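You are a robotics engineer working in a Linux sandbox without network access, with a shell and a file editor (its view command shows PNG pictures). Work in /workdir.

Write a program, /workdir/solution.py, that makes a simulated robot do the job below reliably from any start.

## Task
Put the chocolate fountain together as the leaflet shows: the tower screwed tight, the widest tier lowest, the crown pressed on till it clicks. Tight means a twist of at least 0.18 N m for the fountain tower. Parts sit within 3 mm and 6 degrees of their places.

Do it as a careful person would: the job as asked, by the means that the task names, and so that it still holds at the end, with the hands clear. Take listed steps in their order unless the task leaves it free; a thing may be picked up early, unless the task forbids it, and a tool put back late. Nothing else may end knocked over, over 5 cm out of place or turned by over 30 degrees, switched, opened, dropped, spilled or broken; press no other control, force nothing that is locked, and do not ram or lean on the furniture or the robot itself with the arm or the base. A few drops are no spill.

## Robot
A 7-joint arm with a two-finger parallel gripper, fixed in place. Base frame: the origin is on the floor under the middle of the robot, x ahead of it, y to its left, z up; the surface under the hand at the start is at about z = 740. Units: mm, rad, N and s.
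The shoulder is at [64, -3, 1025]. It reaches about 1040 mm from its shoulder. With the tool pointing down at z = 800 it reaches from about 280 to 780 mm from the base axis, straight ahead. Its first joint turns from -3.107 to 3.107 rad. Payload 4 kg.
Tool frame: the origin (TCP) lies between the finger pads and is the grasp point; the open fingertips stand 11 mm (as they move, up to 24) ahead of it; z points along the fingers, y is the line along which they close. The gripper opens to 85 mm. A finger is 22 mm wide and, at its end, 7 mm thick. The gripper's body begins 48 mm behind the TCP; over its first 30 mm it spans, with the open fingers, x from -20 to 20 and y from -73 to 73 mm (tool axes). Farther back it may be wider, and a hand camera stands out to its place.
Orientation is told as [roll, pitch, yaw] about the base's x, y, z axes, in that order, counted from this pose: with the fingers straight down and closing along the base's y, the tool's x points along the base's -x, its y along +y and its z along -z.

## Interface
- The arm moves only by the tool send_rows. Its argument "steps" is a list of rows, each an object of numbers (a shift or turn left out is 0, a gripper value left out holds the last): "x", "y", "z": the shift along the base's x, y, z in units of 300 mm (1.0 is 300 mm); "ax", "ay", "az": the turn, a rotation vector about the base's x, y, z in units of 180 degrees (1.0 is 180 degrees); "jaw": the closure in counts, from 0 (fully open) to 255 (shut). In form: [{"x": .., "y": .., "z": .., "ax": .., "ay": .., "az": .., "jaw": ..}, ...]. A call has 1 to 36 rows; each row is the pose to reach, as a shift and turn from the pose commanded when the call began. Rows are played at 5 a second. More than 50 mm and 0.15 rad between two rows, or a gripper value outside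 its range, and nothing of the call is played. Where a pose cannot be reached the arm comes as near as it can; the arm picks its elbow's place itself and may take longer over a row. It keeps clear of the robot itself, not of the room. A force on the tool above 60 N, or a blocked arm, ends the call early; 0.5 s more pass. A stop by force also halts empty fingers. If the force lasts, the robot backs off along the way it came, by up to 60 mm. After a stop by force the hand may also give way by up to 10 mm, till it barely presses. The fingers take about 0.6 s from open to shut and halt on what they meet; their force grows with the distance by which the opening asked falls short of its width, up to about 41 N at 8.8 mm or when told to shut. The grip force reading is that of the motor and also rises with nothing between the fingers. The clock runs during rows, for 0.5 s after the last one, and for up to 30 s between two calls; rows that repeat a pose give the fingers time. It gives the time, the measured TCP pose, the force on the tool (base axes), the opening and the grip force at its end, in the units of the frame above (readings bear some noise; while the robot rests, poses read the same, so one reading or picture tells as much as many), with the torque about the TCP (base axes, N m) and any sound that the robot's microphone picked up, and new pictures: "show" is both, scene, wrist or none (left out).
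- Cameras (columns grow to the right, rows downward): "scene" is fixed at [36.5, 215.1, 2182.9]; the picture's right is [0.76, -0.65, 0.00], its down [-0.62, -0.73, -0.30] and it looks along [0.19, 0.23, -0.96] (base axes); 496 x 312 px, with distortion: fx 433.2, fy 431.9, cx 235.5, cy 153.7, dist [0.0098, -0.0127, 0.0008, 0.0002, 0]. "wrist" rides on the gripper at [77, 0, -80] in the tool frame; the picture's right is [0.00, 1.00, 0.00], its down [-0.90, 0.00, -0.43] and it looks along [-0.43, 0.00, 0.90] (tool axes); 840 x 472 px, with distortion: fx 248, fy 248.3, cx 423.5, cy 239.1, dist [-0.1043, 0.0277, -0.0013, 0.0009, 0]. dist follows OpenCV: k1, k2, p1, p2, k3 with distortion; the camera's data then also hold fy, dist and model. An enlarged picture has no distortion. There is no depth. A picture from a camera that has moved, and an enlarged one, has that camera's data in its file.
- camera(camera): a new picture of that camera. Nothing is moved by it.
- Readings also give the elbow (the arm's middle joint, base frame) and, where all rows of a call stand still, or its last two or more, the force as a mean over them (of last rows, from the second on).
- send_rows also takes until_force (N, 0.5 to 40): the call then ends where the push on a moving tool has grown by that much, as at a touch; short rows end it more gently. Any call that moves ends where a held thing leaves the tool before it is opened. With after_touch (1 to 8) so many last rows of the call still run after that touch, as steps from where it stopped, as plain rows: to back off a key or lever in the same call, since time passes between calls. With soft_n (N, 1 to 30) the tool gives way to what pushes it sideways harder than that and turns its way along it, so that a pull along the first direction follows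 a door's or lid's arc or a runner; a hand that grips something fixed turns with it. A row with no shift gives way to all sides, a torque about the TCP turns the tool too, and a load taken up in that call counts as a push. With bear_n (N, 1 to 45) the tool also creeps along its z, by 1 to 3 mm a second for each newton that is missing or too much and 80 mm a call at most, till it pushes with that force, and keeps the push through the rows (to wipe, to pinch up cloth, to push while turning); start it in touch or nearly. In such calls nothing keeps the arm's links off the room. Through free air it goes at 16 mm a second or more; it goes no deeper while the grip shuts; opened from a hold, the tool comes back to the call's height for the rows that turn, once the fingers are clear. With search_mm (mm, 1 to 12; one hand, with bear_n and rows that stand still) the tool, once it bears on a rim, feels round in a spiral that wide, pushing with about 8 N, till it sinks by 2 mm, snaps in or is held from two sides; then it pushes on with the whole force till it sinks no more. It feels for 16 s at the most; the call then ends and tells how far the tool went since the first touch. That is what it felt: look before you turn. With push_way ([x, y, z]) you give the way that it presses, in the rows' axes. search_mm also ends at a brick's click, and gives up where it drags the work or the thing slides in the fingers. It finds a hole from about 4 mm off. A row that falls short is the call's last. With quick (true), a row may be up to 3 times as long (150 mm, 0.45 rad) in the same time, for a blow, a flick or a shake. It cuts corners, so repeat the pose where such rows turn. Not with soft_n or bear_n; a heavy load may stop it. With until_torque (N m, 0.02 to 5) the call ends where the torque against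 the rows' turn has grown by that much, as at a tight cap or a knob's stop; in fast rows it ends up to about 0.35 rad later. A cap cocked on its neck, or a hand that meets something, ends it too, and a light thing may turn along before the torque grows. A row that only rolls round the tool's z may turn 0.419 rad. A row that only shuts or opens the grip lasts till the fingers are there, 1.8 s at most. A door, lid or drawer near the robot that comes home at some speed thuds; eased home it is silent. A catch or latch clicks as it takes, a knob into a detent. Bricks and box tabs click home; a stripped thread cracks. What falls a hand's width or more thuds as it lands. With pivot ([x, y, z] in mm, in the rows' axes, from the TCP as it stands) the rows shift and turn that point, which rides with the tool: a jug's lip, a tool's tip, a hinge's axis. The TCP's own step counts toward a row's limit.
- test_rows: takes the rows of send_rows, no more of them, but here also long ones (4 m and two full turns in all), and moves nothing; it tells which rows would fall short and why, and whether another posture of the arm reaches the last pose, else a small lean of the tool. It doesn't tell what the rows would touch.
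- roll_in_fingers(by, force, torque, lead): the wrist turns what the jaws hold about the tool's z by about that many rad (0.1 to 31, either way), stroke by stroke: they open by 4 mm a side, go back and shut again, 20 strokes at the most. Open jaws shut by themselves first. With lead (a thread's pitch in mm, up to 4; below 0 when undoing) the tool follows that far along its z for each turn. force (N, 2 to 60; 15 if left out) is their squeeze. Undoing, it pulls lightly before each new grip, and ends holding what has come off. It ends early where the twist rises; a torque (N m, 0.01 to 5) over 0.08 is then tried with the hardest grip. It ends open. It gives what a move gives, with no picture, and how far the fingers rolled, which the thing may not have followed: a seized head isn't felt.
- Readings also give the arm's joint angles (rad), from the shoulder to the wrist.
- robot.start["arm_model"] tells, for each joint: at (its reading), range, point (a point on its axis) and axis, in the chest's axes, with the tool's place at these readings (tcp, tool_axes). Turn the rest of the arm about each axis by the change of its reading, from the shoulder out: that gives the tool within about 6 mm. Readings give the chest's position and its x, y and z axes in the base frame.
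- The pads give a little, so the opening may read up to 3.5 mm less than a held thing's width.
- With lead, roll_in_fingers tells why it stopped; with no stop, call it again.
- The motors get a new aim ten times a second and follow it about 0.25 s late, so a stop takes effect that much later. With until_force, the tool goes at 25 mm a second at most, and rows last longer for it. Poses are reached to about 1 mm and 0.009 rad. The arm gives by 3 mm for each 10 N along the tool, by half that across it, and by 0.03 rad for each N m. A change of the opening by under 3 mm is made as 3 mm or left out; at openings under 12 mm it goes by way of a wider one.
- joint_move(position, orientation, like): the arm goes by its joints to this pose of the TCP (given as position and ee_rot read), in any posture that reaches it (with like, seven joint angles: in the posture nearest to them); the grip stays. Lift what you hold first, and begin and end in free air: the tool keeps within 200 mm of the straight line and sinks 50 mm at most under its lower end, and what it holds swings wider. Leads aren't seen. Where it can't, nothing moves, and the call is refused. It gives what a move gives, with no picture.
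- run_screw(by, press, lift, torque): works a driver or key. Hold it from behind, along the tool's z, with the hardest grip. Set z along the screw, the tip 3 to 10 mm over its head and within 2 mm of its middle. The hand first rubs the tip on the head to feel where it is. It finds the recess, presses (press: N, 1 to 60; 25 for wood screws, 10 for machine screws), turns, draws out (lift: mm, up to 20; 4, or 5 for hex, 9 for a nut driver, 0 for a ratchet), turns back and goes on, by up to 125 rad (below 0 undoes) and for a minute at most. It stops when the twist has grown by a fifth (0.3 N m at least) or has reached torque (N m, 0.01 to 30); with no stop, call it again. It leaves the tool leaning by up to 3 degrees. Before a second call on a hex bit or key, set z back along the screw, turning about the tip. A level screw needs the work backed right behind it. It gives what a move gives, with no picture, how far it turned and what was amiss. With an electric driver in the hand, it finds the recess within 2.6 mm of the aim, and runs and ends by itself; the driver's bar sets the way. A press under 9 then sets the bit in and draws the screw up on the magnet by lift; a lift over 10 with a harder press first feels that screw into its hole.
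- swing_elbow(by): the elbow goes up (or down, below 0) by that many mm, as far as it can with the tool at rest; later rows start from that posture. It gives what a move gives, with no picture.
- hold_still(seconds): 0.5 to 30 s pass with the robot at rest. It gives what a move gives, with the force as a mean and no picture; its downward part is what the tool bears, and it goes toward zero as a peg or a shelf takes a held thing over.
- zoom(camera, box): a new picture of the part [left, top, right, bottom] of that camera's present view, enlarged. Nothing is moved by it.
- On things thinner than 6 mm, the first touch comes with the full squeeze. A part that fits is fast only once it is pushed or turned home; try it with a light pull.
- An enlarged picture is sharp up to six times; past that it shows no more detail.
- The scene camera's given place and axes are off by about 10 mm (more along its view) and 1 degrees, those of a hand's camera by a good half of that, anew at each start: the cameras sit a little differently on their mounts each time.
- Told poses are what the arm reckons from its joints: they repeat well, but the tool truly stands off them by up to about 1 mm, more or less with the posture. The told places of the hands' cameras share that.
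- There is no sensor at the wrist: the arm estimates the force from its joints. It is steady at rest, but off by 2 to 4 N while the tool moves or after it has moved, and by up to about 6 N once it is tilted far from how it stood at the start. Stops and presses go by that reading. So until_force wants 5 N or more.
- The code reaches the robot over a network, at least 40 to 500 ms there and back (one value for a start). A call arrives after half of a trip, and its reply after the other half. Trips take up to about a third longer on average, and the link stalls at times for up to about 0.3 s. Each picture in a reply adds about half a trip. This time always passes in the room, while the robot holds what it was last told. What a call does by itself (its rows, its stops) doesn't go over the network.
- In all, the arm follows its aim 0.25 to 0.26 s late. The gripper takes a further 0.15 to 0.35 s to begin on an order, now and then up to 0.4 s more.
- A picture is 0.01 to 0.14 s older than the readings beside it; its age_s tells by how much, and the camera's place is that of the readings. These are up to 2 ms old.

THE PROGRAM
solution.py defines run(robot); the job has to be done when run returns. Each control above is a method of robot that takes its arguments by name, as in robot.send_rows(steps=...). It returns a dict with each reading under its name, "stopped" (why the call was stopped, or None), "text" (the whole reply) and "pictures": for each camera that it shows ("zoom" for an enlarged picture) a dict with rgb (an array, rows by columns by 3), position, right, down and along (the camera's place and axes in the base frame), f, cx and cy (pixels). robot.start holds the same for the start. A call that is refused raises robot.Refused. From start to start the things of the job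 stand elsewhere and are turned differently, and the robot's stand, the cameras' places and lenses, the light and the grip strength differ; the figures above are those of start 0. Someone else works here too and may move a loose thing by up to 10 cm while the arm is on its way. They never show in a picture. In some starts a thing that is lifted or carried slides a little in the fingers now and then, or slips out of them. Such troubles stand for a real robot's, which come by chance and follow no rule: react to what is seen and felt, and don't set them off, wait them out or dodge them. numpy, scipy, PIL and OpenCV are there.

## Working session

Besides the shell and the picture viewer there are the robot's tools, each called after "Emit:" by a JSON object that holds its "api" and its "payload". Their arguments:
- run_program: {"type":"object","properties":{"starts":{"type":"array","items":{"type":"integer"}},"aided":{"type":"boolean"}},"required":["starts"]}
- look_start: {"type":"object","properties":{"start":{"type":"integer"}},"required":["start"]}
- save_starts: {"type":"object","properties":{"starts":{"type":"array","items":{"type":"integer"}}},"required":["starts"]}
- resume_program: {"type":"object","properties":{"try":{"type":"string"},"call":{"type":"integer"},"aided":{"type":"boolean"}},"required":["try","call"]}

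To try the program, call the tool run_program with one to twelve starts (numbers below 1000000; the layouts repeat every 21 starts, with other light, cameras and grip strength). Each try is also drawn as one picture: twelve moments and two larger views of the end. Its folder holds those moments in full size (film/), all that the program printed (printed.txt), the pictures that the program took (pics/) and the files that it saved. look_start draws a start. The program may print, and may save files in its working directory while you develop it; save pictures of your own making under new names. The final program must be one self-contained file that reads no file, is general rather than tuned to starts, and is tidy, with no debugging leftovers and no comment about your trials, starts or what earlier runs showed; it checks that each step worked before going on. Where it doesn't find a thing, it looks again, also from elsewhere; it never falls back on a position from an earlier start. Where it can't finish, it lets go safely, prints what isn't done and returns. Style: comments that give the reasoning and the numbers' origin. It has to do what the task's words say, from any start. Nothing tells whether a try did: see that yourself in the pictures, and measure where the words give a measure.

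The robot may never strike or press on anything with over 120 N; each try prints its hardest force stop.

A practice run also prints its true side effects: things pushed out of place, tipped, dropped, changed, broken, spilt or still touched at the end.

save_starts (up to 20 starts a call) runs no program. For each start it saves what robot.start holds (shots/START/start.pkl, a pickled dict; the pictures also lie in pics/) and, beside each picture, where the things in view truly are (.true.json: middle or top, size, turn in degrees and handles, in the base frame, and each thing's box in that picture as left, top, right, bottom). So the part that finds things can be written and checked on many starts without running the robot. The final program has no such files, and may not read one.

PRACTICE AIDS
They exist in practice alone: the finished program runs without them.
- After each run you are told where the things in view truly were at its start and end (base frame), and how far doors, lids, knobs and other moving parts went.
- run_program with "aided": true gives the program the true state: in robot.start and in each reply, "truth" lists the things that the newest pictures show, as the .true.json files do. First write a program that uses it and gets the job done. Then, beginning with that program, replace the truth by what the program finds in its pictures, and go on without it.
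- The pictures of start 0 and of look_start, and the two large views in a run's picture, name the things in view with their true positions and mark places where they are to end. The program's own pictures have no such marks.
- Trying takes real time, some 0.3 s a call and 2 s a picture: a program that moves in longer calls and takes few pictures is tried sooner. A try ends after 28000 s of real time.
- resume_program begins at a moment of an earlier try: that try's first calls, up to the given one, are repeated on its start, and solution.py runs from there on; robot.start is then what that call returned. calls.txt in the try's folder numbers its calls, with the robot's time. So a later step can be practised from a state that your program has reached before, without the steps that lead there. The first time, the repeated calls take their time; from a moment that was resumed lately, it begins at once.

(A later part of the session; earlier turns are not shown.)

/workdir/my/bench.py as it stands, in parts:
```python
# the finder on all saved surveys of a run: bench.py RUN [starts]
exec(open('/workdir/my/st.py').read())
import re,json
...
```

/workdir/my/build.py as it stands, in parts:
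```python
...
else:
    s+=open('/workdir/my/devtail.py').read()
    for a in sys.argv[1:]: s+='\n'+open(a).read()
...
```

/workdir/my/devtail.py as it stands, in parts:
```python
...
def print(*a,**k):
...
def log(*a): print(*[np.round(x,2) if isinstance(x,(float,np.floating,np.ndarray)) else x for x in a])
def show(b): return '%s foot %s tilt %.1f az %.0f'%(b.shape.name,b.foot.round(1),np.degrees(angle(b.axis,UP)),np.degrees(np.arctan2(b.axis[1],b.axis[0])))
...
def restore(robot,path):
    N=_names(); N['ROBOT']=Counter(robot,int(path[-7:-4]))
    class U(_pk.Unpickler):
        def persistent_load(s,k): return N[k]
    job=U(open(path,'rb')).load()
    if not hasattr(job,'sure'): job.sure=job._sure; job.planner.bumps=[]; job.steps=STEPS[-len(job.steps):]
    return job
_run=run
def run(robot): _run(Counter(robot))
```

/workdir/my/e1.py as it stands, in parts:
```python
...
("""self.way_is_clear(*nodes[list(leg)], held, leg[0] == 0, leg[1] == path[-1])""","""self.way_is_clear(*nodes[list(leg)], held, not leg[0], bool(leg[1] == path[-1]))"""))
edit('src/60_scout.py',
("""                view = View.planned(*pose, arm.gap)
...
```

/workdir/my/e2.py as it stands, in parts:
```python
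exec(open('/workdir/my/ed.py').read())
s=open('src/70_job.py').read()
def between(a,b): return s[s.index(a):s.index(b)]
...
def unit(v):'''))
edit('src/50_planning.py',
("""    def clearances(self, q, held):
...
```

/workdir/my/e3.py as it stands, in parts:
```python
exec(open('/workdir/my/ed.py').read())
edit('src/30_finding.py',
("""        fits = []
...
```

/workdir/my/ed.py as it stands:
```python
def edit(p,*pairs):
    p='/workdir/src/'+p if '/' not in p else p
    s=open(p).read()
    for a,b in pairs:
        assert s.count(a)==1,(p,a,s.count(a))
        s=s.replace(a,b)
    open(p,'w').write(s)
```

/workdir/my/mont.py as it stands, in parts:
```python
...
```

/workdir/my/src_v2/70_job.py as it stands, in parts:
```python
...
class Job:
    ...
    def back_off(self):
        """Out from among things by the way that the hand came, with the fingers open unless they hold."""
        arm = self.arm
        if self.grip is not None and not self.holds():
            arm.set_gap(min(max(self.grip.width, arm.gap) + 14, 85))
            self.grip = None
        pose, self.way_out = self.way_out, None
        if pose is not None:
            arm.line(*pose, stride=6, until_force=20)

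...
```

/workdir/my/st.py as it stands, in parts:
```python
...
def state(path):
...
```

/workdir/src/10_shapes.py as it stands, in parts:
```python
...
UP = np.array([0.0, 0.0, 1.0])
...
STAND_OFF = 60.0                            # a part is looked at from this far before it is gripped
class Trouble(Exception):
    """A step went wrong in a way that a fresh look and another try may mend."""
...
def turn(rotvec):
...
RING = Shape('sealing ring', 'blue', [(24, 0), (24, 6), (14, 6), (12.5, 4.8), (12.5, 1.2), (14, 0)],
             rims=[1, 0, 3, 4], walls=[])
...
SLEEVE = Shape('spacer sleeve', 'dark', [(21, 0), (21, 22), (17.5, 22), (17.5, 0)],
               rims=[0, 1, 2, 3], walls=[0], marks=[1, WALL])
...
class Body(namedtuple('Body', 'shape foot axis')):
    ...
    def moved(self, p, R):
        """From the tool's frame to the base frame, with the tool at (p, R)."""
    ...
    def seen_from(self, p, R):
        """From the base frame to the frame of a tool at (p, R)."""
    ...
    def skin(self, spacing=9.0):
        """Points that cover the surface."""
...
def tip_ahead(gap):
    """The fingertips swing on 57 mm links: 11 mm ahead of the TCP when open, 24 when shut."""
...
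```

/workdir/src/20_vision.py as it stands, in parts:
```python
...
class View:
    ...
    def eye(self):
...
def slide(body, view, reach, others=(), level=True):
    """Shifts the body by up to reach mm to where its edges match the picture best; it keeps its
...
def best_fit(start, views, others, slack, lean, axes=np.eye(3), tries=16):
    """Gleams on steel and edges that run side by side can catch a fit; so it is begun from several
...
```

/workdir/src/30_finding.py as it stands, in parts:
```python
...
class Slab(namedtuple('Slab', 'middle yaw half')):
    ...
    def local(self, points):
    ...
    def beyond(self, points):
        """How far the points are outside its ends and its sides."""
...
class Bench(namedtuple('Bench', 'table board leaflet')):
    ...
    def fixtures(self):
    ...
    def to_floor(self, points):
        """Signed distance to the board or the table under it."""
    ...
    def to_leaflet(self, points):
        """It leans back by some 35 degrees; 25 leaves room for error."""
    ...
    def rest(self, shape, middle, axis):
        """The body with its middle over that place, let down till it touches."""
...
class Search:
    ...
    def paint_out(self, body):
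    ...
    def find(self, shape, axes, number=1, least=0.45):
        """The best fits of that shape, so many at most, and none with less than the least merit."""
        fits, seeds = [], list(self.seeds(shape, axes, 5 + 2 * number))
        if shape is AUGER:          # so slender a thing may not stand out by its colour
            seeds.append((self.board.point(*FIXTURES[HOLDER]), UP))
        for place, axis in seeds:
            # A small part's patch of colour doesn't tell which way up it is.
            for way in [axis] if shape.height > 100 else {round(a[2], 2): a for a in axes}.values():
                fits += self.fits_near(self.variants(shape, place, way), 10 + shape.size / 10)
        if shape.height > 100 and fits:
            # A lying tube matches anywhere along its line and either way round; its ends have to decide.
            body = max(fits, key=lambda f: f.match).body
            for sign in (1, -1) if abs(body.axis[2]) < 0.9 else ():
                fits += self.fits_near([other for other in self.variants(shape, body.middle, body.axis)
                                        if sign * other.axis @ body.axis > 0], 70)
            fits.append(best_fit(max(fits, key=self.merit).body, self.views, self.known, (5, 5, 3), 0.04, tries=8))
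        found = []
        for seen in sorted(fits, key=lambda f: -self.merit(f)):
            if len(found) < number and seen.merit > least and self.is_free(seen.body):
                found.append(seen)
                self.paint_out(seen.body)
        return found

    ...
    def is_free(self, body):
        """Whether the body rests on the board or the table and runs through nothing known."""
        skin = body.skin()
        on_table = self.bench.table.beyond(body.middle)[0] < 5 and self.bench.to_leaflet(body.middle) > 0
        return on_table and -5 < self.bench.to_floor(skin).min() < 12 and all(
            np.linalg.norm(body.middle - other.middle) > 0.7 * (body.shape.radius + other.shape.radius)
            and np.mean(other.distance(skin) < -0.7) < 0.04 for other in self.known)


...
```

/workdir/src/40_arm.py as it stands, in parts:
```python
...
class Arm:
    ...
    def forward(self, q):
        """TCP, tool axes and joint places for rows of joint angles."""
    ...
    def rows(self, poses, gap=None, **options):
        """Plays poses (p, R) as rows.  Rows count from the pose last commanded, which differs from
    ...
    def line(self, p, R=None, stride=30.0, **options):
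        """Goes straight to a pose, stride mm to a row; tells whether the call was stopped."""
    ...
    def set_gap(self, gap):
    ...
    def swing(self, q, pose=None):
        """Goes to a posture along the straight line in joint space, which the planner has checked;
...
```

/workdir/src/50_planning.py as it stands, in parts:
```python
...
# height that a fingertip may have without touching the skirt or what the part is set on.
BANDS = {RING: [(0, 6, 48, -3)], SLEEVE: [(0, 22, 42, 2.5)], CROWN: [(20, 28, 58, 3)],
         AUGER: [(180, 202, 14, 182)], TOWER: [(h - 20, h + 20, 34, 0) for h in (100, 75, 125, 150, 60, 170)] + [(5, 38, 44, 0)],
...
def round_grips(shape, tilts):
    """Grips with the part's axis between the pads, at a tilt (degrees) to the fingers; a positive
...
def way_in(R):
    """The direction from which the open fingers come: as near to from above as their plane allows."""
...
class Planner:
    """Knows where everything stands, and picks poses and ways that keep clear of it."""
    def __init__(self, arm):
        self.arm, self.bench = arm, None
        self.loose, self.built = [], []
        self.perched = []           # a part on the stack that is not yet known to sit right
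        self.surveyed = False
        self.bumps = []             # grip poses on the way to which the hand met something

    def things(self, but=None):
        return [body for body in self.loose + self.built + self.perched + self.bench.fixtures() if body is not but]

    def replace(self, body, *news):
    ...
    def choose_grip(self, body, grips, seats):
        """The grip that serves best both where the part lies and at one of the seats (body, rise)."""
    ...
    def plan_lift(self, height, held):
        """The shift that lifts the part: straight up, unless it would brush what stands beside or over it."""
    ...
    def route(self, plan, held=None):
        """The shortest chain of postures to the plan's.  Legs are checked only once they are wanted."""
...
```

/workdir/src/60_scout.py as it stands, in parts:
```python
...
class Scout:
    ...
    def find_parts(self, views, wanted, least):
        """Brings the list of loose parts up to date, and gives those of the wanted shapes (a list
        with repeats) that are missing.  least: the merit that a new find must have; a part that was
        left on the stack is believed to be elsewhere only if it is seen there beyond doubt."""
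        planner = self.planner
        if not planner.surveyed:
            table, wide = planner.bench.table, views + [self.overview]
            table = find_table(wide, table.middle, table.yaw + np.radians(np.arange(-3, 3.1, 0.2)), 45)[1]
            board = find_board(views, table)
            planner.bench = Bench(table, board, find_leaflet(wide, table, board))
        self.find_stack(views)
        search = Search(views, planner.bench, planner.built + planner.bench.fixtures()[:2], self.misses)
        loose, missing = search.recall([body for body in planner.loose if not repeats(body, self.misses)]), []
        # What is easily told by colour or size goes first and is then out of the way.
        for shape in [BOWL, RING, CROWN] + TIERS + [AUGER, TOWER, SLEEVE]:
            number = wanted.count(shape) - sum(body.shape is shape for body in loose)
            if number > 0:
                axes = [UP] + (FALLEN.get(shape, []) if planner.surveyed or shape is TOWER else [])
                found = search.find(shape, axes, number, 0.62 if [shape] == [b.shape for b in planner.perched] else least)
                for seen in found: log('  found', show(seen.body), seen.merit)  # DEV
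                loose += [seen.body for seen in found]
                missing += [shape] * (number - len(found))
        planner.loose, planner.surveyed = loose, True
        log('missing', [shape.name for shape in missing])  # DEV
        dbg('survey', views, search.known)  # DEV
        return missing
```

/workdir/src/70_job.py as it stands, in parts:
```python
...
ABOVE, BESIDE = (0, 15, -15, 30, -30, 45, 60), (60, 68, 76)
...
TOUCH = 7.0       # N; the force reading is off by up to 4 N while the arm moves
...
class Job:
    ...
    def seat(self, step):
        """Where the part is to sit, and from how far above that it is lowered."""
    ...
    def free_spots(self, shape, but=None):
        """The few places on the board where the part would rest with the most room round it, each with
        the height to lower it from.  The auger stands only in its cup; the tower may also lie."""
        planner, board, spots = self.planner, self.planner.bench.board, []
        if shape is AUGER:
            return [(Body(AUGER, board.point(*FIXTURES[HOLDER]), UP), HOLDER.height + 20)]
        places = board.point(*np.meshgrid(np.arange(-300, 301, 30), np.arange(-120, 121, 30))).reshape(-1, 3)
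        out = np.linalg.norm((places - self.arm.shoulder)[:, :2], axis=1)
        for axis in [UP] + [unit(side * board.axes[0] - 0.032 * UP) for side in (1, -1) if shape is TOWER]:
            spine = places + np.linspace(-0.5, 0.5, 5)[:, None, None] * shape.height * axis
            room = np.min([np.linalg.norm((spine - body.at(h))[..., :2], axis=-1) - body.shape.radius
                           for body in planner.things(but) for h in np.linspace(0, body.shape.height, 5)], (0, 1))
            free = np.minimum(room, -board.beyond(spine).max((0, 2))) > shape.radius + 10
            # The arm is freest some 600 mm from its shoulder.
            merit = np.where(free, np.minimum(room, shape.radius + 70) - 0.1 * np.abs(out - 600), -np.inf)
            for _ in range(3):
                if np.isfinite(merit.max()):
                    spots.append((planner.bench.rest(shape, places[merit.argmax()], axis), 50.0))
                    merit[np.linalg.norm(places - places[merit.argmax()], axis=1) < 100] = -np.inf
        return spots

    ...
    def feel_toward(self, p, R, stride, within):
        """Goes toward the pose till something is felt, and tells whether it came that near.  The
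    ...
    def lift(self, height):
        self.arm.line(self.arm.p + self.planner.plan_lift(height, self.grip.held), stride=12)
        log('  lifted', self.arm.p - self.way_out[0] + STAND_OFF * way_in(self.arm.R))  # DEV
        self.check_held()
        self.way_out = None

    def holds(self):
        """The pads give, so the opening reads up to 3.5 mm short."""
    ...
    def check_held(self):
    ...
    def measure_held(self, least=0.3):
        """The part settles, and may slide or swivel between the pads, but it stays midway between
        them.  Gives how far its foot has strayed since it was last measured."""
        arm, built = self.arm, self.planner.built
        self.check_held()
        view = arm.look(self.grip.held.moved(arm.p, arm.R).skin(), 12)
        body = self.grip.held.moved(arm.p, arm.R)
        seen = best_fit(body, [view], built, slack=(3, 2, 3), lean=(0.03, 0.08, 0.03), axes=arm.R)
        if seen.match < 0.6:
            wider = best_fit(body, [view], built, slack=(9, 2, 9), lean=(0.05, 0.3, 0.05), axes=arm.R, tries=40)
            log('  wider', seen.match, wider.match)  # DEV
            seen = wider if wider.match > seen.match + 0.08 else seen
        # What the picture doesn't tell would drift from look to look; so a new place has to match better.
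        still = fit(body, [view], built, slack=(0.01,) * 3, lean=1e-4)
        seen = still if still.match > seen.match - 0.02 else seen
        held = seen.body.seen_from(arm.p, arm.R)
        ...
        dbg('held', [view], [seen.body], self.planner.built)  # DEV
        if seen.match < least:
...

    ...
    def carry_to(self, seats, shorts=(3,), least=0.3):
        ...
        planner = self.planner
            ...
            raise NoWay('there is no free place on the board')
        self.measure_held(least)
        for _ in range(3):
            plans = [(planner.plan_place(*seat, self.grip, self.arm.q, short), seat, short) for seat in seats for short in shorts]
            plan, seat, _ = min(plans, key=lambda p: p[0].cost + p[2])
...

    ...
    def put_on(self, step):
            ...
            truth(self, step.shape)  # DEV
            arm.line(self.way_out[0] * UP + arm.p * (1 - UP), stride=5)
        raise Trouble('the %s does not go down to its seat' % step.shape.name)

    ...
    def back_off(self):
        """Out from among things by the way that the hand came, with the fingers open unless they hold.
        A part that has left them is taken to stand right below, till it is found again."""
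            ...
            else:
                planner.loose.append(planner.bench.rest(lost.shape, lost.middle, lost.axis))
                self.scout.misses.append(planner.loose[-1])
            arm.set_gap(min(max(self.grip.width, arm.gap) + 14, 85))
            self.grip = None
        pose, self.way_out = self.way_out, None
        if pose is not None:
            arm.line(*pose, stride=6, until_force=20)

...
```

```bash
cd /workdir; grep -n "left the tool\|not in the fingers\|askew" runs/0{2,3}*/log.txt runs/02[0-7]*/printed.txt 2>/dev/null | grep -v "SWING\|Setback: the arm" | cut -c1-200; ls runs/031_start3; sed -n 1,5p runs/031_start3/calls.txt; grep -n "" runs/031_start3/calls.txt | sed -n 372,384p | cut -c1-200
```

```text
runs/028_start15/log.txt:198:  NOTE 371.5 None the held thing left the tool; the commanded pose is now the measured one [ 351.3  334.  1062.2] 0.0
runs/031_start2/log.txt:288:  NOTE 679.1 None stopped in row 3: the held thing left the tool; the commanded pose is now the measured one [125.4 557.9 826.2] 30.7
runs/031_start2/log.txt:290:Setback: the widest tier is not in the fingers.
runs/031_start3/log.txt:184:  NOTE 439.1 None stopped in row 3: the held thing left the tool; the commanded pose is now the measured one [179.3 453.7 829.5] 33.3
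runs/031_start3/log.txt:186:Setback: the widest tier is not in the fingers.
runs/031_start3/log.txt:353:  NOTE 750.7 thud the held thing left the tool; the commanded pose is now the measured one [ 221.9  480.7 1000.2] 0.0
runs/031_start4/log.txt:30:Setback: the bowl lies askew in the fingers.
runs/031_start4/log.txt:47:  NOTE 120.9 None the held thing left the tool; the commanded pose is now the measured one [436.6 390.2 941.3] 0.0
runs/031_start4/log.txt:436:  NOTE 939.2 thud the held thing left the tool; the commanded pose is now the measured one [610.1 181.9 967.6] 0.0
runs/025_start1/printed.txt:56:Setback: the sealing ring is not in the fingers.
runs/025_start2/printed.txt:102:  NOTE 277.3 None stopped in row 5: the held thing left the tool; the commanded pose is now the measured one [289.4 463.  866.2] 46.1
runs/025_start2/printed.txt:103:  search stopped in row 5: the held thing left the tool; the commanded pose is now the measured one [ 0.27 -3.94  5.28]
runs/025_start2/printed.txt:105:Setback: the sealing ring is not in the fingers.
runs/025_start2/printed.txt:612:Setback: the auger is not in the fingers.
runs/025_start2/printed.txt:825:Setback: the auger is not in the fingers.
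runs/025_start3/printed.txt:56:Setback: the sealing ring is not in the fingers.
runs/025_start3/printed.txt:100:Setback: the sealing ring is not in the fingers.
runs/025_start3/printed.txt:370:  NOTE 851.3 thud stopped in row 8: the held thing left the tool; the commanded pose is now the measured one [653.1 393.5 935.8] 28.0
runs/025_start4/printed.txt:54:Setback: the sealing ring is not in the fingers.
runs/025_start5/printed.txt:82:Setback: the sealing ring is not in the fingers.
runs/025_start6/printed.txt:55:Setback: the sealing ring is not in the fingers.
runs/025_start7/printed.txt:97:Setback: the sealing ring is not in the fingers.
runs/025_start7/printed.txt:669:Setback: the spacer sleeve is not in the fingers.
runs/025_start8/printed.txt:55:Setback: the sealing ring is not in the fingers.
runs/025_start8/printed.txt:137:Setback: the tower lies askew in the fingers.
calls.txt
dbg
film
film.png
log.txt
pics
printed.txt
solution.py
state_000.pkl
state_042.pkl
state_074.pkl
state_104.pkl
state_110.pkl
state_163.pkl
state_193.pkl
state_205.pkl
state_220.pkl
state_255.pkl
state_293.pkl
state_330.pkl
state_368.pkl
state_382.pkl
state_396.pkl
state_431.pkl
state_478.pkl
state_507.pkl
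state_546.pkl
1 2.1 s send_rows
2 5.8 s joint_move
3 8.7 s joint_move
4 11.7 s joint_move
5 11.7 s zoom
372:372 736.1 s joint_move
373:373 739.0 s joint_move
374:374 739.0 s zoom
375:375 741.7 s send_rows
376:376 741.7 s zoom
377:377 745.4 s send_rows
378:378 747.1 s send_rows
379:379 748.2 s send_rows
380:380 748.3 s zoom
381:381 750.7 s joint_move
382:382 750.8 s camera
383:383 752.2 s send_rows
384:384 753.3 s send_rows
```

```bash
cd /workdir; python3 my/mont.py my/m.png 2 0.9 0 runs/031_start4/dbg/003_take0.jpg runs/031_start4/dbg/004_held0.jpg runs/031_start4/dbg/091_survey0.jpg runs/031_start4/dbg/091_survey3.jpg; sed -n 40,52p runs/031_start4/calls.txt
```

```text
40 104.7 s joint_move
41 106.6 s joint_move
42 106.8 s zoom
43 109.9 s send_rows
44 110.2 s zoom
45 114.2 s send_rows
46 115.5 s send_rows
47 116.9 s send_rows
48 117.1 s zoom
49 118.8 s camera
50 120.9 s joint_move
51 121.1 s camera
52 122.5 s send_rows
```

View /workdir/my/m.png

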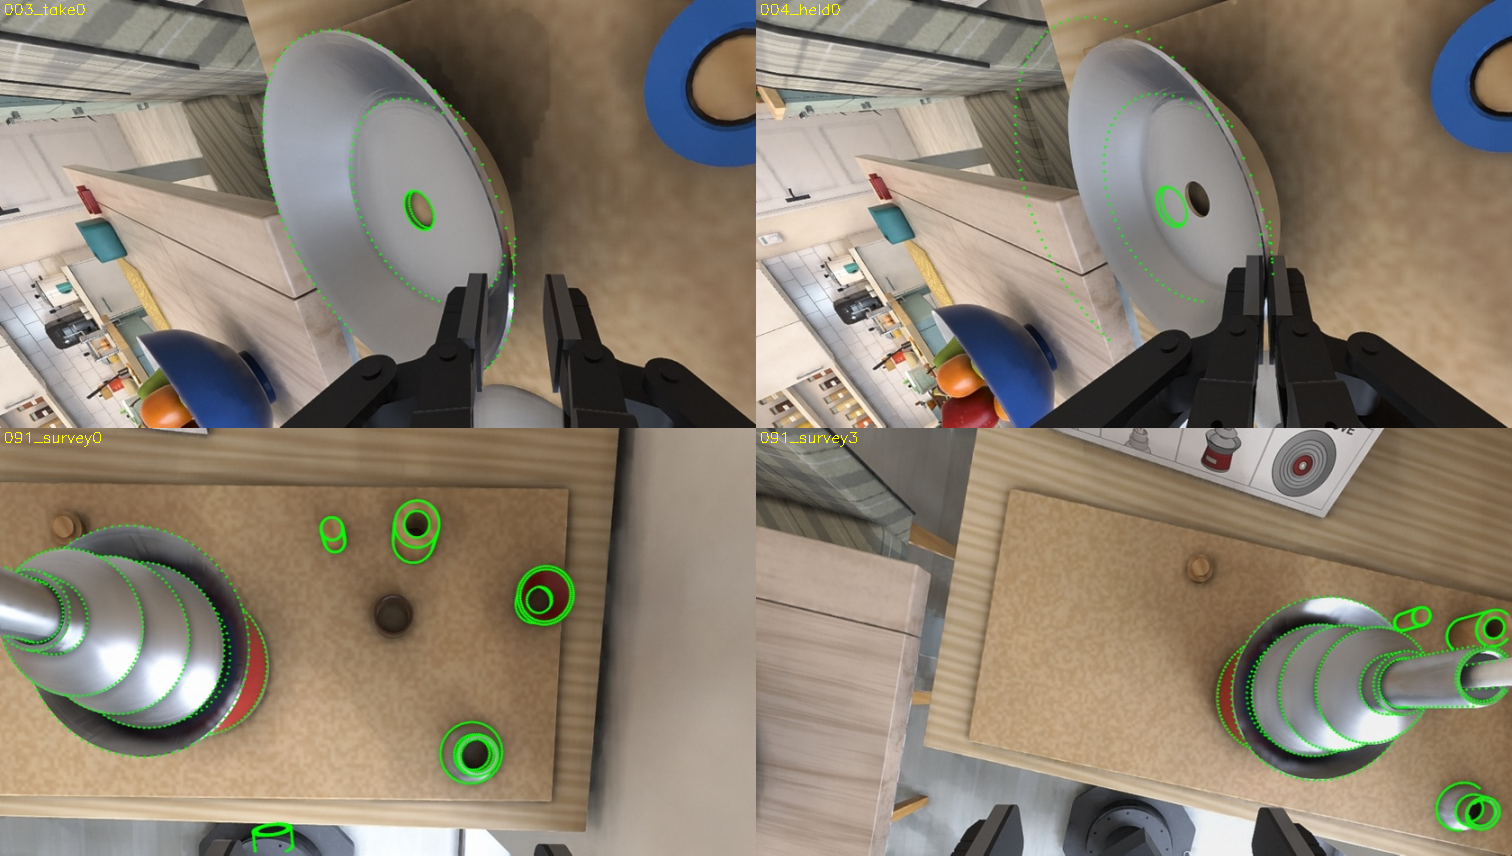

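```bash
cd /workdir; cp -r src my/src_v4; cat > my/t19.py <<'EOF'
exec(open('/workdir/my/st.py').read())
import glob
f=sorted(glob.glob('runs/031_start3/state_*.pkl'))[2]; job=state(f[5:]); pl=job.planner; print(f,job.steps[0].shape.name)
ring=[b for b in pl.loose if b.shape is RING][0]
for spot,rise in job.free_spots(RING,ring):
    pl.replace(ring,spot); ring=spot
    c,ch=pl.choose_grip(spot,list(round_grips(RING,ABOVE)),[job.seat(job.steps[0])]); print(show(spot),c,ch and ch[0])
for g in round_grips(RING,ABOVE): print(g.held.foot,g.held.axis,g.cost)
EOF
python3 my/t19.py
```

```text
runs/031_start3/state_074.pkl sealing ring
sealing ring foot [231.  607.2 752. ] tilt 0.0 az 0 inf None
sealing ring foot [485.1 436.8 752. ] tilt 0.0 az 0 inf None
sealing ring foot [315.6 522.1 752. ] tilt 0.0 az 0 inf None
[ 0.    0.   18.06] [ 0.  0. -1.] 0.0
[ 0.    0.   22.06] [ 0.  0. -1.] 0.38095238095238093
[-2.71  0.   20.18] [ 0.26  0.   -0.97] 0.0
[-3.75  0.   24.04] [ 0.26  0.   -0.97] 1.0476190476190477
[ 2.71  0.   20.18] [-0.26  0.   -0.97] 0.0
[ 3.75  0.   24.04] [-0.26  0.   -0.97] 1.0476190476190477
[-6.01  0.   20.47] [ 0.5   0.   -0.87] 0.0
[-8.01  0.   23.94] [ 0.5   0.   -0.87] 1.1428571428571428
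[ 6.01  0.   20.47] [-0.5   0.   -0.87] 0.0
[ 8.01  0.   23.94] [-0.5   0.   -0.87] 1.1428571428571428
[-8.88  0.   18.94] [ 0.71  0.   -0.71] 0.0
[-11.71   0.    21.77] [ 0.71  0.   -0.71] 0.38095238095238093
[-6.38  0.   21.44] [ 0.71  0.   -0.71] 0.8904761904761904
[-9.21  0.   24.27] [ 0.71  0.   -0.71] 2.223809523809524
[-10.42   0.    16.07] [ 0.87  0.   -0.5 ] 0.0
[-13.88   0.    18.07] [ 0.87  0.   -0.5 ] 1.1428571428571428
[-8.25  0.   19.82] [ 0.87  0.   -0.5 ] 0.7
[-11.71   0.    21.82] [ 0.87  0.   -0.5 ] 1.2714285714285714
```

```bash
cd /workdir; sed -n 186,215p runs/028_start15/log.txt | grep -v dbg | cut -c1-170; grep -n " 3[5-7][0-9]\.[0-9] s" runs/028_start15/calls.txt; echo; sed -n 360,372p runs/025_start3/printed.txt | cut -c1-170; grep " 8[45][0-9]\.[0-9] s" runs/025_start3/calls.txt; echo; grep " 9[23][0-9]\.[0-9] s" runs/031_start4/calls.txt;  grep " 67[0-9]\.[0-9] s" runs/031_start2/calls.txt
```

```text
  TRUTH spacer sleeve [699.0, 371.0, 751.0] [740.0, 762.0] tilt 0 yaw 58.0
  TRUTH wide tier [417.0, 357.0, 769.0] [752.0, 786.0] tilt 0 yaw 163.0
  TRUTH spacer sleeve [562.0, 501.0, 751.0] [740.0, 762.0] tilt 0 yaw -14.0
  TRUTH narrow tier [-58.0, 630.0, 768.0] [752.0, 784.0] tilt 0 yaw 98.0
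  TRUTH spacer sleeve [623.0, 442.0, 751.0] [740.0, 762.0] tilt 0 yaw 58.0
  TRUTH narrowest tier [383.0, 204.0, 767.0] [752.0, 782.0] tilt 0 yaw 150.0
  TRUTH fountain tower [288.0, 472.0, 987.0] [890.0, 1083.0] tilt 0 yaw 173.0
  TRUTH fountain crown [522.0, 112.0, 761.0] [736.0, 785.0] tilt 20 yaw -128.0
  TRUTH fountain board [301.0, 484.0, 766.0] [740.0, 792.0] tilt 0 yaw -44.0
  TRUTH fountain leaflet [442.0, 808.0, 873.0] [740.0, 1005.0] tilt 0 yaw -42.0
== checkpoint 174 tower t=365 real 390
  route 1 [0.91 0.69 0.63 0.19 1.59 0.53 2.83]
  NOTE 371.5 None the held thing left the tool; the commanded pose is now the measured one [ 351.3  334.  1062.2] 0.0
  SWING [ 0.94  0.27 -0.27  1.75  0.67  1.37 -1.02] [ 1.16  0.4  -0.39  1.78  1.05  1.48 -1.67] the held thing left the tool; the commanded pose is now the measured one
Setback: the arm fell short on its way (the held thing left the tool; the commanded pose is now the measured one).
  TRUTH fountain motor [351.0, 284.0, 818.0] [747.0, 889.0] tilt 13 yaw -65.0
  TRUTH fountain bowl [346.0, 295.0, 869.0] [823.0, 914.0] tilt 13 yaw -76.0
  TRUTH sealing ring [347.0, 292.0, 855.0] [845.0, 865.0] tilt 13 yaw -79.0
  TRUTH spiral auger [551.0, 402.0, 853.0] [752.0, 954.0] tilt 0 yaw -44.0
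  TRUTH widest tier [109.0, 541.0, 770.0] [752.0, 788.0] tilt 0 yaw -44.0
  TRUTH spacer sleeve [699.0, 371.0, 751.0] [740.0, 762.0] tilt 0 yaw 58.0
  TRUTH wide tier [431.0, 366.0, 769.0] [752.0, 786.0] tilt 0 yaw 164.0
  TRUTH spacer sleeve [562.0, 501.0, 751.0] [740.0, 762.0] tilt 0 yaw -14.0
  TRUTH narrow tier [-58.0, 630.0, 768.0] [752.0, 784.0] tilt 0 yaw 98.0
  TRUTH spacer sleeve [623.0, 442.0, 751.0] [740.0, 762.0] tilt 0 yaw 58.0
  TRUTH narrowest tier [383.0, 203.0, 767.0] [752.0, 782.0] tilt 0 yaw 150.0
  TRUTH fountain tower [335.0, 314.0, 961.0] [859.0, 1062.0] tilt 13 yaw 154.0
  TRUTH fountain crown [522.0, 112.0, 761.0] [736.0, 785.0] tilt 20 yaw -128.0
  TRUTH fountain board [301.0, 484.0, 766.0] [740.0, 792.0] tilt 0 yaw -44.0
== checkpoint 179 tower t=372 real 398
168:168 356.4 s send_rows
169:169 358.1 s send_rows
170:170 359.9 s send_rows
171:171 360.2 s zoom
172:172 362.0 s camera
173:173 364.6 s send_rows
174:174 364.9 s camera
175:175 366.1 s send_rows
176:176 367.8 s joint_move
177:177 370.7 s joint_move
178:178 371.5 s joint_move
179:179 371.9 s camera
180:180 374.4 s send_rows
181:181 375.9 s send_rows
182:182 378.8 s joint_move

    [dbg 071 take]
  seen spacer sleeve foot [755.5 238.5 747.7] tilt 22.1 az 18 moved [-0.02 -0.15  0.13] 0.83 0.96
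    [dbg 072 take]
  gap 41.6 38.1 [2.4, 0.1, -2.7]
  held [ 0.23  0.42 -0.34] [0.23 0.7  0.58] y -0.22 0.02 0.77 0.89
    [dbg 073 held]
  route 1 [0.4  0.72 0.09 0.28 0.61 2.39 1.18]
REFUSED [ 0.58  0.97  0.09  1.5   1.59  0.43 -1.96] [ 0.45  0.76  0.06  1.55  1.78 -0.33 -1.62]
  SWING [ 0.45  0.76  0.06  1.55  1.78 -0.33 -1.62] [-0.02  0.92 -0.8   1.52  1.23  0.26 -0.68] None
REFUSED [ 0.45  0.76  0.06  1.55  1.78 -0.33 -1.62] [ 0.32  0.54  0.03  1.6   1.97 -1.09 -1.29]
  NOTE 851.3 thud stopped in row 8: the held thing left the tool; the commanded pose is now the measured one [653.1 393.5 935.8] 28.0
  SWING [ 0.32  0.54  0.03  1.6   1.97 -1.09 -1.29] [-0.18  1.03 -1.12  1.54  1.12  0.37 -0.32] stopped in row 8: the held thing left the tool; the commanded pose is now 
Setback: the arm fell short on its way: stopped in row 8: the held thing left the tool; the commanded pose is now the measured one.
406 840.3 s send_rows
407 841.5 s send_rows
408 841.5 s zoom
409 849.2 s send_rows
410 851.3 s send_rows
411 851.4 s camera
412 852.8 s send_rows
413 853.9 s send_rows
414 856.6 s joint_move
415 859.1 s joint_move
416 859.2 s zoom

445 922.8 s joint_move
446 924.3 s joint_move
447 924.5 s zoom
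448 927.8 s send_rows
449 928.0 s zoom
450 932.0 s send_rows
451 933.8 s send_rows
452 935.1 s send_rows
453 935.4 s zoom
454 939.2 s joint_move
455 939.4 s camera
301 670.8 s joint_move
302 671.0 s zoom
303 673.4 s send_rows
304 673.5 s zoom
305 675.9 s send_rows
306 677.7 s send_rows
307 679.1 s send_rows
308 679.2 s camera
```

```bash
cd /workdir; sed -n 130,184p runs/028_start15/log.txt | grep -v "dbg\|TRUTH" | cut -c1-170; sed -n 150,180p runs/028_start15/calls.txt | tr '\n' ';'; grep -v "dbg\|TRUTH" runs/031_start15/log.txt | awk '/checkpoint.* tower/{p=1} /checkpoint.* auger/{p=0} p' | cut -c1-150
```

```text
  wider 0.56 0.56
  held [-0.27  0.02  0.27] [-0.01  0.01 -0.03] y -0.2 -0.01 0.56 0.66
  touch stopped in row 9: the force on the tool  [-0.32 -0.03 13.02] [1.5, 2.4, 1.8] [-0.34, -0.12, -0.4]
  touch stopped in row 4: the force on the tool  [-0.32 -0.03 13.02] [1.1, 2.3, 2.8] [-0.39, -0.04, -0.39]
  down stopped in row 4: the force on [-0.32 -0.03  7.02]
  wider 0.52 0.51
  held [ 0.74  0.02 -0.34] [-0.01 -0.08 -0.02] y -0.23 -0.01 0.52 0.47
  part off [-0.15  0.01  7.54] tilt 0.11
  wider 0.5 0.5
  held [-0.29 -0.22 -0.17] [ 0.05 -0.14  0.13] y -0.22 -0.0 0.5 0.63
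  touch stopped in row 8: the force on the tool  [ 0.07 -0.03 13.65] [0.3, 1.6, 0.6] [-0.35, -0.5, -0.36]
  touch stopped in row 5: the force on the tool  [ 0.07 -0.03 13.65] [0.3, 1.4, 0.9] [-0.16, -0.48, -0.35]
  down stopped in row 5: the force on [ 0.07 -0.03  7.65]
  search None [-1.93  0.47  7.45]
  touch stopped in row 4: the force on the tool  [ 0.3  -0.2  13.25] [-1.1, -0.2, -0.3] [-0.26, -0.52, -0.56]
  touch stopped in row 5: the force on the tool  [ 0.3  -0.2  13.25] [-0.5, 0.4, 0.2] [-0.22, -0.62, -0.5]
  down stopped in row 5: the force on [ 0.3  -0.2   7.25]
  wider 0.49 0.51
  held [-0.19  0.01 -0.57] [-0.01 -0.34 -0.03] y -0.26 -0.0 0.49 0.49
  part off [-0.57  0.39  7.03] tilt 0.44
  wider 0.48 0.48
  held [-0.29 -0.39  0.12] [ 0.07 -0.13  0.19] y -0.3 -0.0 0.48 0.52
  touch stopped in row 9: the force on the tool  [-1.41 -0.14 13.82] [0.0, 1.4, -16.3] [-0.18, -0.34, -0.14]
  touch stopped in row 4: the force on the tool  [-1.31  0.16 13.82] [0.0, 1.1, -15.5] [-0.19, -0.31, -0.2]
  down stopped in row 4: the force on [-1.31  0.16  7.82]
  search None [0.09 2.96 8.62]
  touch stopped in row 5: the force on the tool  [ 0.4   0.5  14.42] [1.2, 3.5, -9.6] [-0.18, -0.36, -0.23]
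  touch stopped in row 5: the force on the tool  [ 0.3   0.6  14.22] [1.7, 3.4, -9.2] [-0.17, -0.46, -0.21]
  down stopped in row 5: the force on [0.3  0.6  8.22]
  wider 0.5 0.52
  held [0.   0.17 0.29] [-0.02  0.21 -0.06] y -0.24 -0.0 0.5 0.53
  part off [1.56 4.11 7.87] tilt 0.61
Setback: the tower does not go down to its seat.
150 290.6 s zoom;151 293.7 s send_rows;152 294.0 s camera;153 297.6 s send_rows;154 300.0 s send_rows;155 301.8 s send_rows;156 319.2 s send_rows;157 320.8 s send_rows;158 322.6 s send_rows;159 322.9 s zoom;160 324.8 s camera;161 328.2 s send_rows;162 328.5 s zoom;163 331.3 s send_rows;164 331.6 s camera;165 335.1 s send_rows;166 337.8 s send_rows;167 339.4 s send_rows;168 356.4 s send_rows;169 358.1 s send_rows;170 359.9 s send_rows;171 360.2 s zoom;172 362.0 s camera;173 364.6 s send_rows;174 364.9 s camera;175 366.1 s send_rows;176 367.8 s joint_move;177 370.7 s joint_move;178 371.5 s joint_move;179 371.9 s camera;180 374.4 s send_rows;== checkpoint 97 tower t=194 real 267
grip tower True 2.37 tilt 90.0 [-100.      0.     11.91] open 52
  seen tower foot [708.7 164.4 768. ] tilt 89.6 az 103 moved [-3.65 -1.15 -0.63] 0.94 0.87 1.0
  seen tower foot [708.8 164.4 768. ] tilt 89.6 az 103 moved [0.1  0.03 0.02] 0.93 0.87 1.0
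  gap 32.8 26.5 [-0.8, 0.6, 0.0]
  lifted [-25.08  19.73  60.26]
  held [-0.49 -0.21 -0.79] [ 0.   -0.2   0.05] y -0.1 0.0 0.82 0.71
  route 2 [0.1  1.14 0.02 0.97 1.66 0.58 4.06]
  held [-0.  0. -0.] [ 0. -0. -0.] y -0.1 0.0 0.8 0.91
  route 1 [0.3  0.61 0.05 0.61 1.41 0.28 1.04]
  vantage 22.41 -129.14 1.43 53
  vantage 110.73 -78.54 1.28 53
  guide [0.04 0.28 0.24] 0.85 0.85
  route 1 [0.29 0.63 0.08 0.65 1.3  0.54 1.14]
  held [-0.1   0.09 -0.24] [ 0.   -0.14 -0.05] y -0.1 0.0 0.83 0.94
  touch stopped in row 13: the force on the tool [ 0.66 -0.75  5.87] [-0.7, -1.2, 1.6] [-0.6, -0.21, 0.05]
  down stopped in row 13: the force o [ 0.66 -0.75 -0.13]
  held [-0.03  0.07 -1.34] [ 0.   -0.71 -0.05] y -0.11 0.0 0.8 0.73
  part off [ 0.61 -0.62 -0.37] tilt 0.06
  on stack [ 0.39 -0.28 -0.42] 0.05 0.89 0.83 1.0
  seen tower foot [341.3 441.7 856.2] tilt 0.1 az 16 moved [-0.58  0.36  0.6 ] 0.89 0.79 1.0
  seen tower foot [341.6 441.6 856.1] tilt 0.1 az 25 moved [ 0.2  -0.05 -0.12] 0.86 0.74 1.0
  gap 32.8 26.6 [0.4, 0.7, 0.1]
  rolled 10.0 None [ 341.9  441.1 1033.4]
  NOTE 392.5 None the twist at the wrist rose to the torque asked for [ 341.3  441.3 1030.8] 50.4
  rolled 8.69 the twist at the wrist rose to the torque asked for [ 341.3  441.3 1030.8]
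  vantage 20.01 -35.19 0.0 54
  vantage -19.99 -34.56 0.0 54
  on stack [-0.39  0.09  1.16] 0.1 0.94 0.87 0.97
```

```bash
cd /workdir; sed -n 100,186p runs/028_start15/log.txt | grep  "TRUTH fountain \(motor\|tower\|bowl\)\|TRUTH seal\|part off\|Setback\|search\|checkpoint\|grip\|guide" | cut -c1-170
```

```text
Setback: the motor is no longer where it was.
  TRUTH fountain motor [288.0, 470.0, 806.0] [752.0, 860.0] tilt 0 yaw -44.0
  TRUTH fountain bowl [288.0, 470.0, 858.0] [837.0, 879.0] tilt 0 yaw -55.0
  TRUTH sealing ring [288.0, 470.0, 844.0] [841.0, 847.0] tilt 0 yaw -57.0
  TRUTH fountain tower [324.0, 433.0, 989.0] [892.0, 1086.0] tilt 0 yaw -75.0
== checkpoint 118 tower t=231 real 254
== checkpoint 131 tower t=258 real 271
  guide [ 0.45 -1.07  0.01] 0.85 0.85
    [dbg 026 guide]
  TRUTH fountain motor [288.0, 470.0, 806.0] [752.0, 860.0] tilt 0 yaw -44.0
  TRUTH fountain tower [288.0, 470.0, 983.0] [886.0, 1080.0] tilt 0 yaw 175.0
  part off [-0.15  0.01  7.54] tilt 0.11
  TRUTH fountain motor [288.0, 470.0, 806.0] [752.0, 860.0] tilt 0 yaw -44.0
  TRUTH fountain tower [288.0, 470.0, 952.0] [856.0, 1049.0] tilt 0 yaw 175.0
  TRUTH fountain motor [288.0, 470.0, 806.0] [752.0, 860.0] tilt 0 yaw -44.0
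  TRUTH fountain tower [288.0, 470.0, 983.0] [886.0, 1080.0] tilt 0 yaw 175.0
  search None [-1.93  0.47  7.45]
  part off [-0.57  0.39  7.03] tilt 0.44
  TRUTH fountain motor [287.0, 470.0, 806.0] [752.0, 860.0] tilt 0 yaw -43.0
  TRUTH fountain tower [287.0, 470.0, 952.0] [856.0, 1049.0] tilt 0 yaw 173.0
  TRUTH fountain motor [288.0, 469.0, 836.0] [782.0, 890.0] tilt 0 yaw -43.0
  TRUTH fountain tower [287.0, 469.0, 983.0] [886.0, 1079.0] tilt 0 yaw 173.0
  search None [0.09 2.96 8.62]
  part off [1.56 4.11 7.87] tilt 0.61
  TRUTH fountain motor [289.0, 474.0, 806.0] [752.0, 861.0] tilt 0 yaw -39.0
  TRUTH fountain tower [289.0, 473.0, 953.0] [856.0, 1050.0] tilt 0 yaw 173.0
Setback: the tower does not go down to its seat.
  TRUTH fountain motor [288.0, 473.0, 840.0] [786.0, 895.0] tilt 0 yaw -39.0
  TRUTH fountain bowl [288.0, 473.0, 892.0] [871.0, 914.0] tilt 0 yaw -50.0
  TRUTH sealing ring [288.0, 473.0, 878.0] [875.0, 881.0] tilt 0 yaw -52.0
```

```bash
cd /workdir; cat > my/e4.py <<'EOF'
exec(open('/workdir/my/ed.py').read())
edit('50_planning.py',
("BANDS = {RING: [(0, 6, 48, -3)], SLEEVE","BANDS = {RING: [(0, 6, 48, -3), (0, 6, 48, 2.2)], SLEEVE"),
("""        self.surveyed = False
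""","""        self.lost = []              # a part that has fallen, where it is guessed to be till it is found
        self.surveyed = False
"""),
("""        return [body for body in self.loose + self.built + self.perched + self.bench.fixtures() if body is not but]""",
"""        return [body for body in self.loose + self.built + self.perched + self.lost + self.bench.fixtures()
                if body is not but]"""))
edit('60_scout.py',
("        planner.loose, planner.surveyed = loose, True\n","        planner.loose, planner.lost, planner.surveyed = loose, [], True\n"))
edit('30_finding.py',
("""                found.append(seen)
                self.paint_out(seen.body)""","""                sunk = max(-self.bench.to_floor(seen.body.skin()).min(), 0)
                found.append(seen._replace(body=seen.body._replace(foot=seen.body.foot + sunk * UP)))
                self.paint_out(found[-1].body)"""),
("""        on_table = self.bench.table.beyond(body.middle)[0] < 5 and self.bench.to_leaflet(body.middle) > 0
""","""        table = self.bench.table
        on_table = (table.beyond(body.middle)[0] < 5 and table.local(body.middle)[1] > 5 - table.half[1]
                    and self.bench.to_leaflet(body.middle) > 0)
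"""))
edit('70_job.py',
("""                planner.loose.append(planner.bench.rest(lost.shape, lost.middle, lost.axis))
                self.scout.misses.append(planner.loose[-1])
""","""                planner.lost.append(planner.bench.rest(lost.shape, lost.middle, lost.axis))
"""),
("""        self.arm.line(self.arm.p + self.planner.plan_lift(height, self.grip.held), stride=12)
        log('  lifted', self.arm.p - self.way_out[0] + STAND_OFF * way_in(self.arm.R))  # DEV
        self.check_held()
        self.way_out = None
""","""        \"\"\"Lifts the part and looks how it hangs.  If that is askew, it is put back for a new grip.\"\"\"
        arm, planner, low = self.arm, self.planner, self.arm.p
        self.pull_up(low + planner.plan_lift(height, self.grip.held))
        log('  lifted', self.arm.p - self.way_out[0] + STAND_OFF * way_in(self.arm.R))  # DEV
        try:
            self.measure_held(0.45)
        except Trouble:
            if self.holds():
                self.feel_toward(low, arm.R, 3, 0)
                arm.set_gap(min(self.grip.width + 14, 85))
            raise
        self.way_out = None

    def pull_up(self, p):
        \"\"\"A part that sticks would take the motor along, or whatever holds it; so it is let go instead.\"\"\"
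        arm, low = self.arm, self.arm.p
        if not self.feel_toward(p, arm.R, 5, 3) and self.holds():
            arm.line(low, stride=3, until_force=TOUCH)
            arm.set_gap(min(self.grip.width + 14, 85))
            raise Trouble('the %s sticks fast' % self.grip.held.shape.name)
"""),
("""        self.measure_held(least)
        for _ in range(3):
            plans""","""        for _ in range(3):
            plans"""),
("""            arm.line(self.way_out[0] * UP + arm.p * (1 - UP), stride=5)
""","""            self.pull_up(self.way_out[0] * UP + arm.p * (1 - UP))
"""),
("""            wider = best_fit(body, [view], built, slack=(9, 2, 9), lean=(0.05, 0.3, 0.05), axes=arm.R, tries=40)
""","""            # The pads act as a hinge, and the part may have slid out along them as well.
            pads = arm.p + (tip_ahead(arm.gap) - 8) * arm.R[:, 2]
            swung = [body.seen_from(pads, np.eye(3)).moved(pads, turn(a * arm.R[:, 1])) for a in np.arange(-0.9, 0.91, 0.06)]
            swung = max((slide(other, view, 15, built, level=False) for other in swung), key=lambda t: t[0])[1]
            swung = swung._replace(foot=swung.foot + arm.R[:, 1] * ((body.middle - swung.middle) @ arm.R[:, 1]))
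            wider = max((best_fit(start, [view], built, slack=(9, 2, 9), lean=(0.05, lean, 0.05), axes=arm.R, tries=24)
                         for start, lean in ((body, 0.3), (swung, 0.1))), key=lambda f: f.match)
"""))
EOF
python3 my/e4.py; python3 my/t19.py | head -4
cat > my/drop.py <<'EOF'

# practice only: lets parts fall on the way, to exercise the recovery
_go=Planner.go; _JOB=[]; _DONE=set()
_init=Job.__init__
def _i(self,robot):
    _init(self,robot); _JOB.append(self); self.rng=np.random.default_rng(int(abs(robot.start['pictures']['scene']['position'][0])*1000)+SALT)
Job.__init__=_i
def go(self,plan,held=None):
    job=_JOB[0]; arm=self.arm; key=len(job.steps)
    if held is None or key in _DONE or held.shape is not job.steps[0].shape or not np.isfinite(plan.cost): return _go(self,plan,held)
    _DONE.add(key)
    if job.rng.random()>CHANCE.get(held.shape,CHANCE[None]): return _go(self,plan,held)
    qs=[arm.q]+list(self.route(plan,held)); Q=np.vstack([np.linspace(a,b,int(np.abs(b-a).max()/0.05)+2)[1:] for a,b in zip(qs,qs[1:])])
    P,R,_=arm.forward(Q); n=int(job.rng.uniform(*SPAN)*len(Q))
    k=0
    for q in qs[1:]:
        j=int(np.argmin(np.abs(Q-q).sum(1)))
        if j<n-3: arm.swing(q); k=j
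    if n-3>k: arm.swing(Q[n-3])
    k=max(n-3,k)+1
    log('DROP',held.shape.name,'at',held.moved(P[min(n,len(P)-1)],R[min(n,len(P)-1)]).middle,'frac',n/len(Q),'motor',self.built[0].foot)
    arm.rows([(P[min(i,len(P)-1)],R[min(i,len(P)-1)]) for i in range(k,k+4)],gap=min(job.grip.width+10,85))
    arm.robot.hold_still(seconds=2)
    arm.set_gap(0)
    T=arm.robot.camera(camera='scene').get('truth',[])
    for t in T:
        if t['name'].endswith(held.shape.name) and (held.shape.name!='wide tier' or t['name']=='wide tier'): print('LANDED',t['name'],t['centre'],t['foot_top_z'],'tilt',t['tilt'])
    raise Trouble('practice drop of the %s'%held.shape.name)
Planner.go=go
_tr=truth
def truth(job,shape):
    if shape is None: return _tr(job,job.steps[0].shape)
EOF
cat > my/cfg.py <<'EOF'
SALT=1; SPAN=(0.05,0.95); CHANCE={None:0.6,SLEEVE:0.4}
EOF
python3 my/build.py my/cfg.py my/drop.py
```

```text
runs/031_start3/state_074.pkl sealing ring
1952 linesTraceback (most recent call last):
  File "/workdir/my/t19.py", line 5, in <module>
    for spot,rise in job.free_spots(RING,ring):
                     ~~~~~~~~~~~~~~^^^^^^^^^^^
  File "/workdir/src/70_job.py", line 56, in free_spots
    for body in planner.things(but) for h in np.linspace(0, body.shape.height, 5)], (0, 1))
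                ~~~~~~~~~~~~~~^^^^^
  File "/workdir/src/50_planning.py", line 72, in things
    return [body for body in self.loose + self.built + self.perched + self.lost + self.bench.fixtures()
                                                                      ^^^^^^^^^
AttributeError: 'Planner' object has no attribute 'lost'. Did you mean: 'loose'?
```

```bash
cd /workdir; cat > my/e5.py <<'EOF'
exec(open('/workdir/my/ed.py').read())
edit('70_job.py',
("""                self.feel_toward(low, arm.R, 3, 0)
                arm.set_gap(min(self.grip.width + 14, 85))
""","""                self.feel_toward(low, arm.R, 3, 0)
                self.give_up_grip()
"""),
("""            arm.line(low, stride=3, until_force=TOUCH)
            arm.set_gap(min(self.grip.width + 14, 85))
            raise Trouble('the %s sticks fast' % self.grip.held.shape.name)
""","""            arm.line(low, stride=3, until_force=TOUCH)
            raise Trouble('the %s sticks fast' % self.give_up_grip().name)

    def give_up_grip(self):
        \"\"\"Opens the fingers, and gives the part's shape.  Till it is found again, the part is taken to
        be in its seat if it was over the stack, and else to stand right below.\"\"\"
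        arm, planner = self.arm, self.planner
        left, seat = self.grip.held.moved(arm.p, arm.R), self.seat(self.steps[0])[0]
        if left.shape is seat.shape and np.hypot(*(left.foot - seat.foot)[:2]) < 30:
            planner.perched = [seat]
        else:
            planner.lost.append(planner.bench.rest(left.shape, left.middle, left.axis))
        arm.set_gap(min(max(self.grip.width, arm.gap) + 14, 85))
        self.grip = None
        return left.shape
"""))
s=open('/workdir/src/70_job.py').read()
a=s.index('        """Out from among things by the way'); b=s.index('        pose, self.way_out = self.way_out, None')
s=s[:a]+'''        """Out from among things by the way that the hand came, with the fingers open unless they hold."""
        if self.grip is not None and not self.holds():
            self.give_up_grip()
'''+s[b:]
s=s.replace("            arm.line(*pose, stride=6, until_force=20)","            self.arm.line(*pose, stride=6, until_force=20)")
open('/workdir/src/70_job.py','w').write(s)
edit('/workdir/my/st.py',("    return job\n","    if not hasattr(job.planner,'lost'): job.planner.lost=[]\n    return job\n"))
edit('/workdir/my/devtail.py',("    return job\n","    if not hasattr(job.planner,'lost'): job.planner.lost=[]\n    return job\n"))
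EOF
python3 my/e5.py; python3 my/t19.py | head -4; python3 my/build.py my/cfg.py my/drop.py
```

```text
runs/031_start3/state_074.pkl sealing ring
sealing ring foot [231.  607.2 752. ] tilt 0.0 az 0 2.0214199500041428 Grip(held=Body(shape=<__main__.Shape object at 0x7f84bf91e490>, foot=array([ 0.  ,  0.  , 23.26]), axis=array([ 0.,  0., -1.])), width=48, cost=np.float64(0.9119047619047619))
sealing ring foot [485.1 436.8 752. ] tilt 0.0 az 0 1.8637603678164365 Grip(held=Body(shape=<__main__.Shape object at 0x7f84bf91e490>, foot=array([ 0.  ,  0.  , 23.26]), axis=array([ 0.,  0., -1.])), width=48, cost=np.float64(0.9119047619047619))
sealing ring foot [315.6 522.1 752. ] tilt 0.0 az 0 1.8912754330079498 Grip(held=Body(shape=<__main__.Shape object at 0x7f84bf91e490>, foot=array([ 0.  ,  0.  , 23.26]), axis=array([ 0.,  0., -1.])), width=48, cost=np.float64(0.9119047619047619))
1957 lines
```

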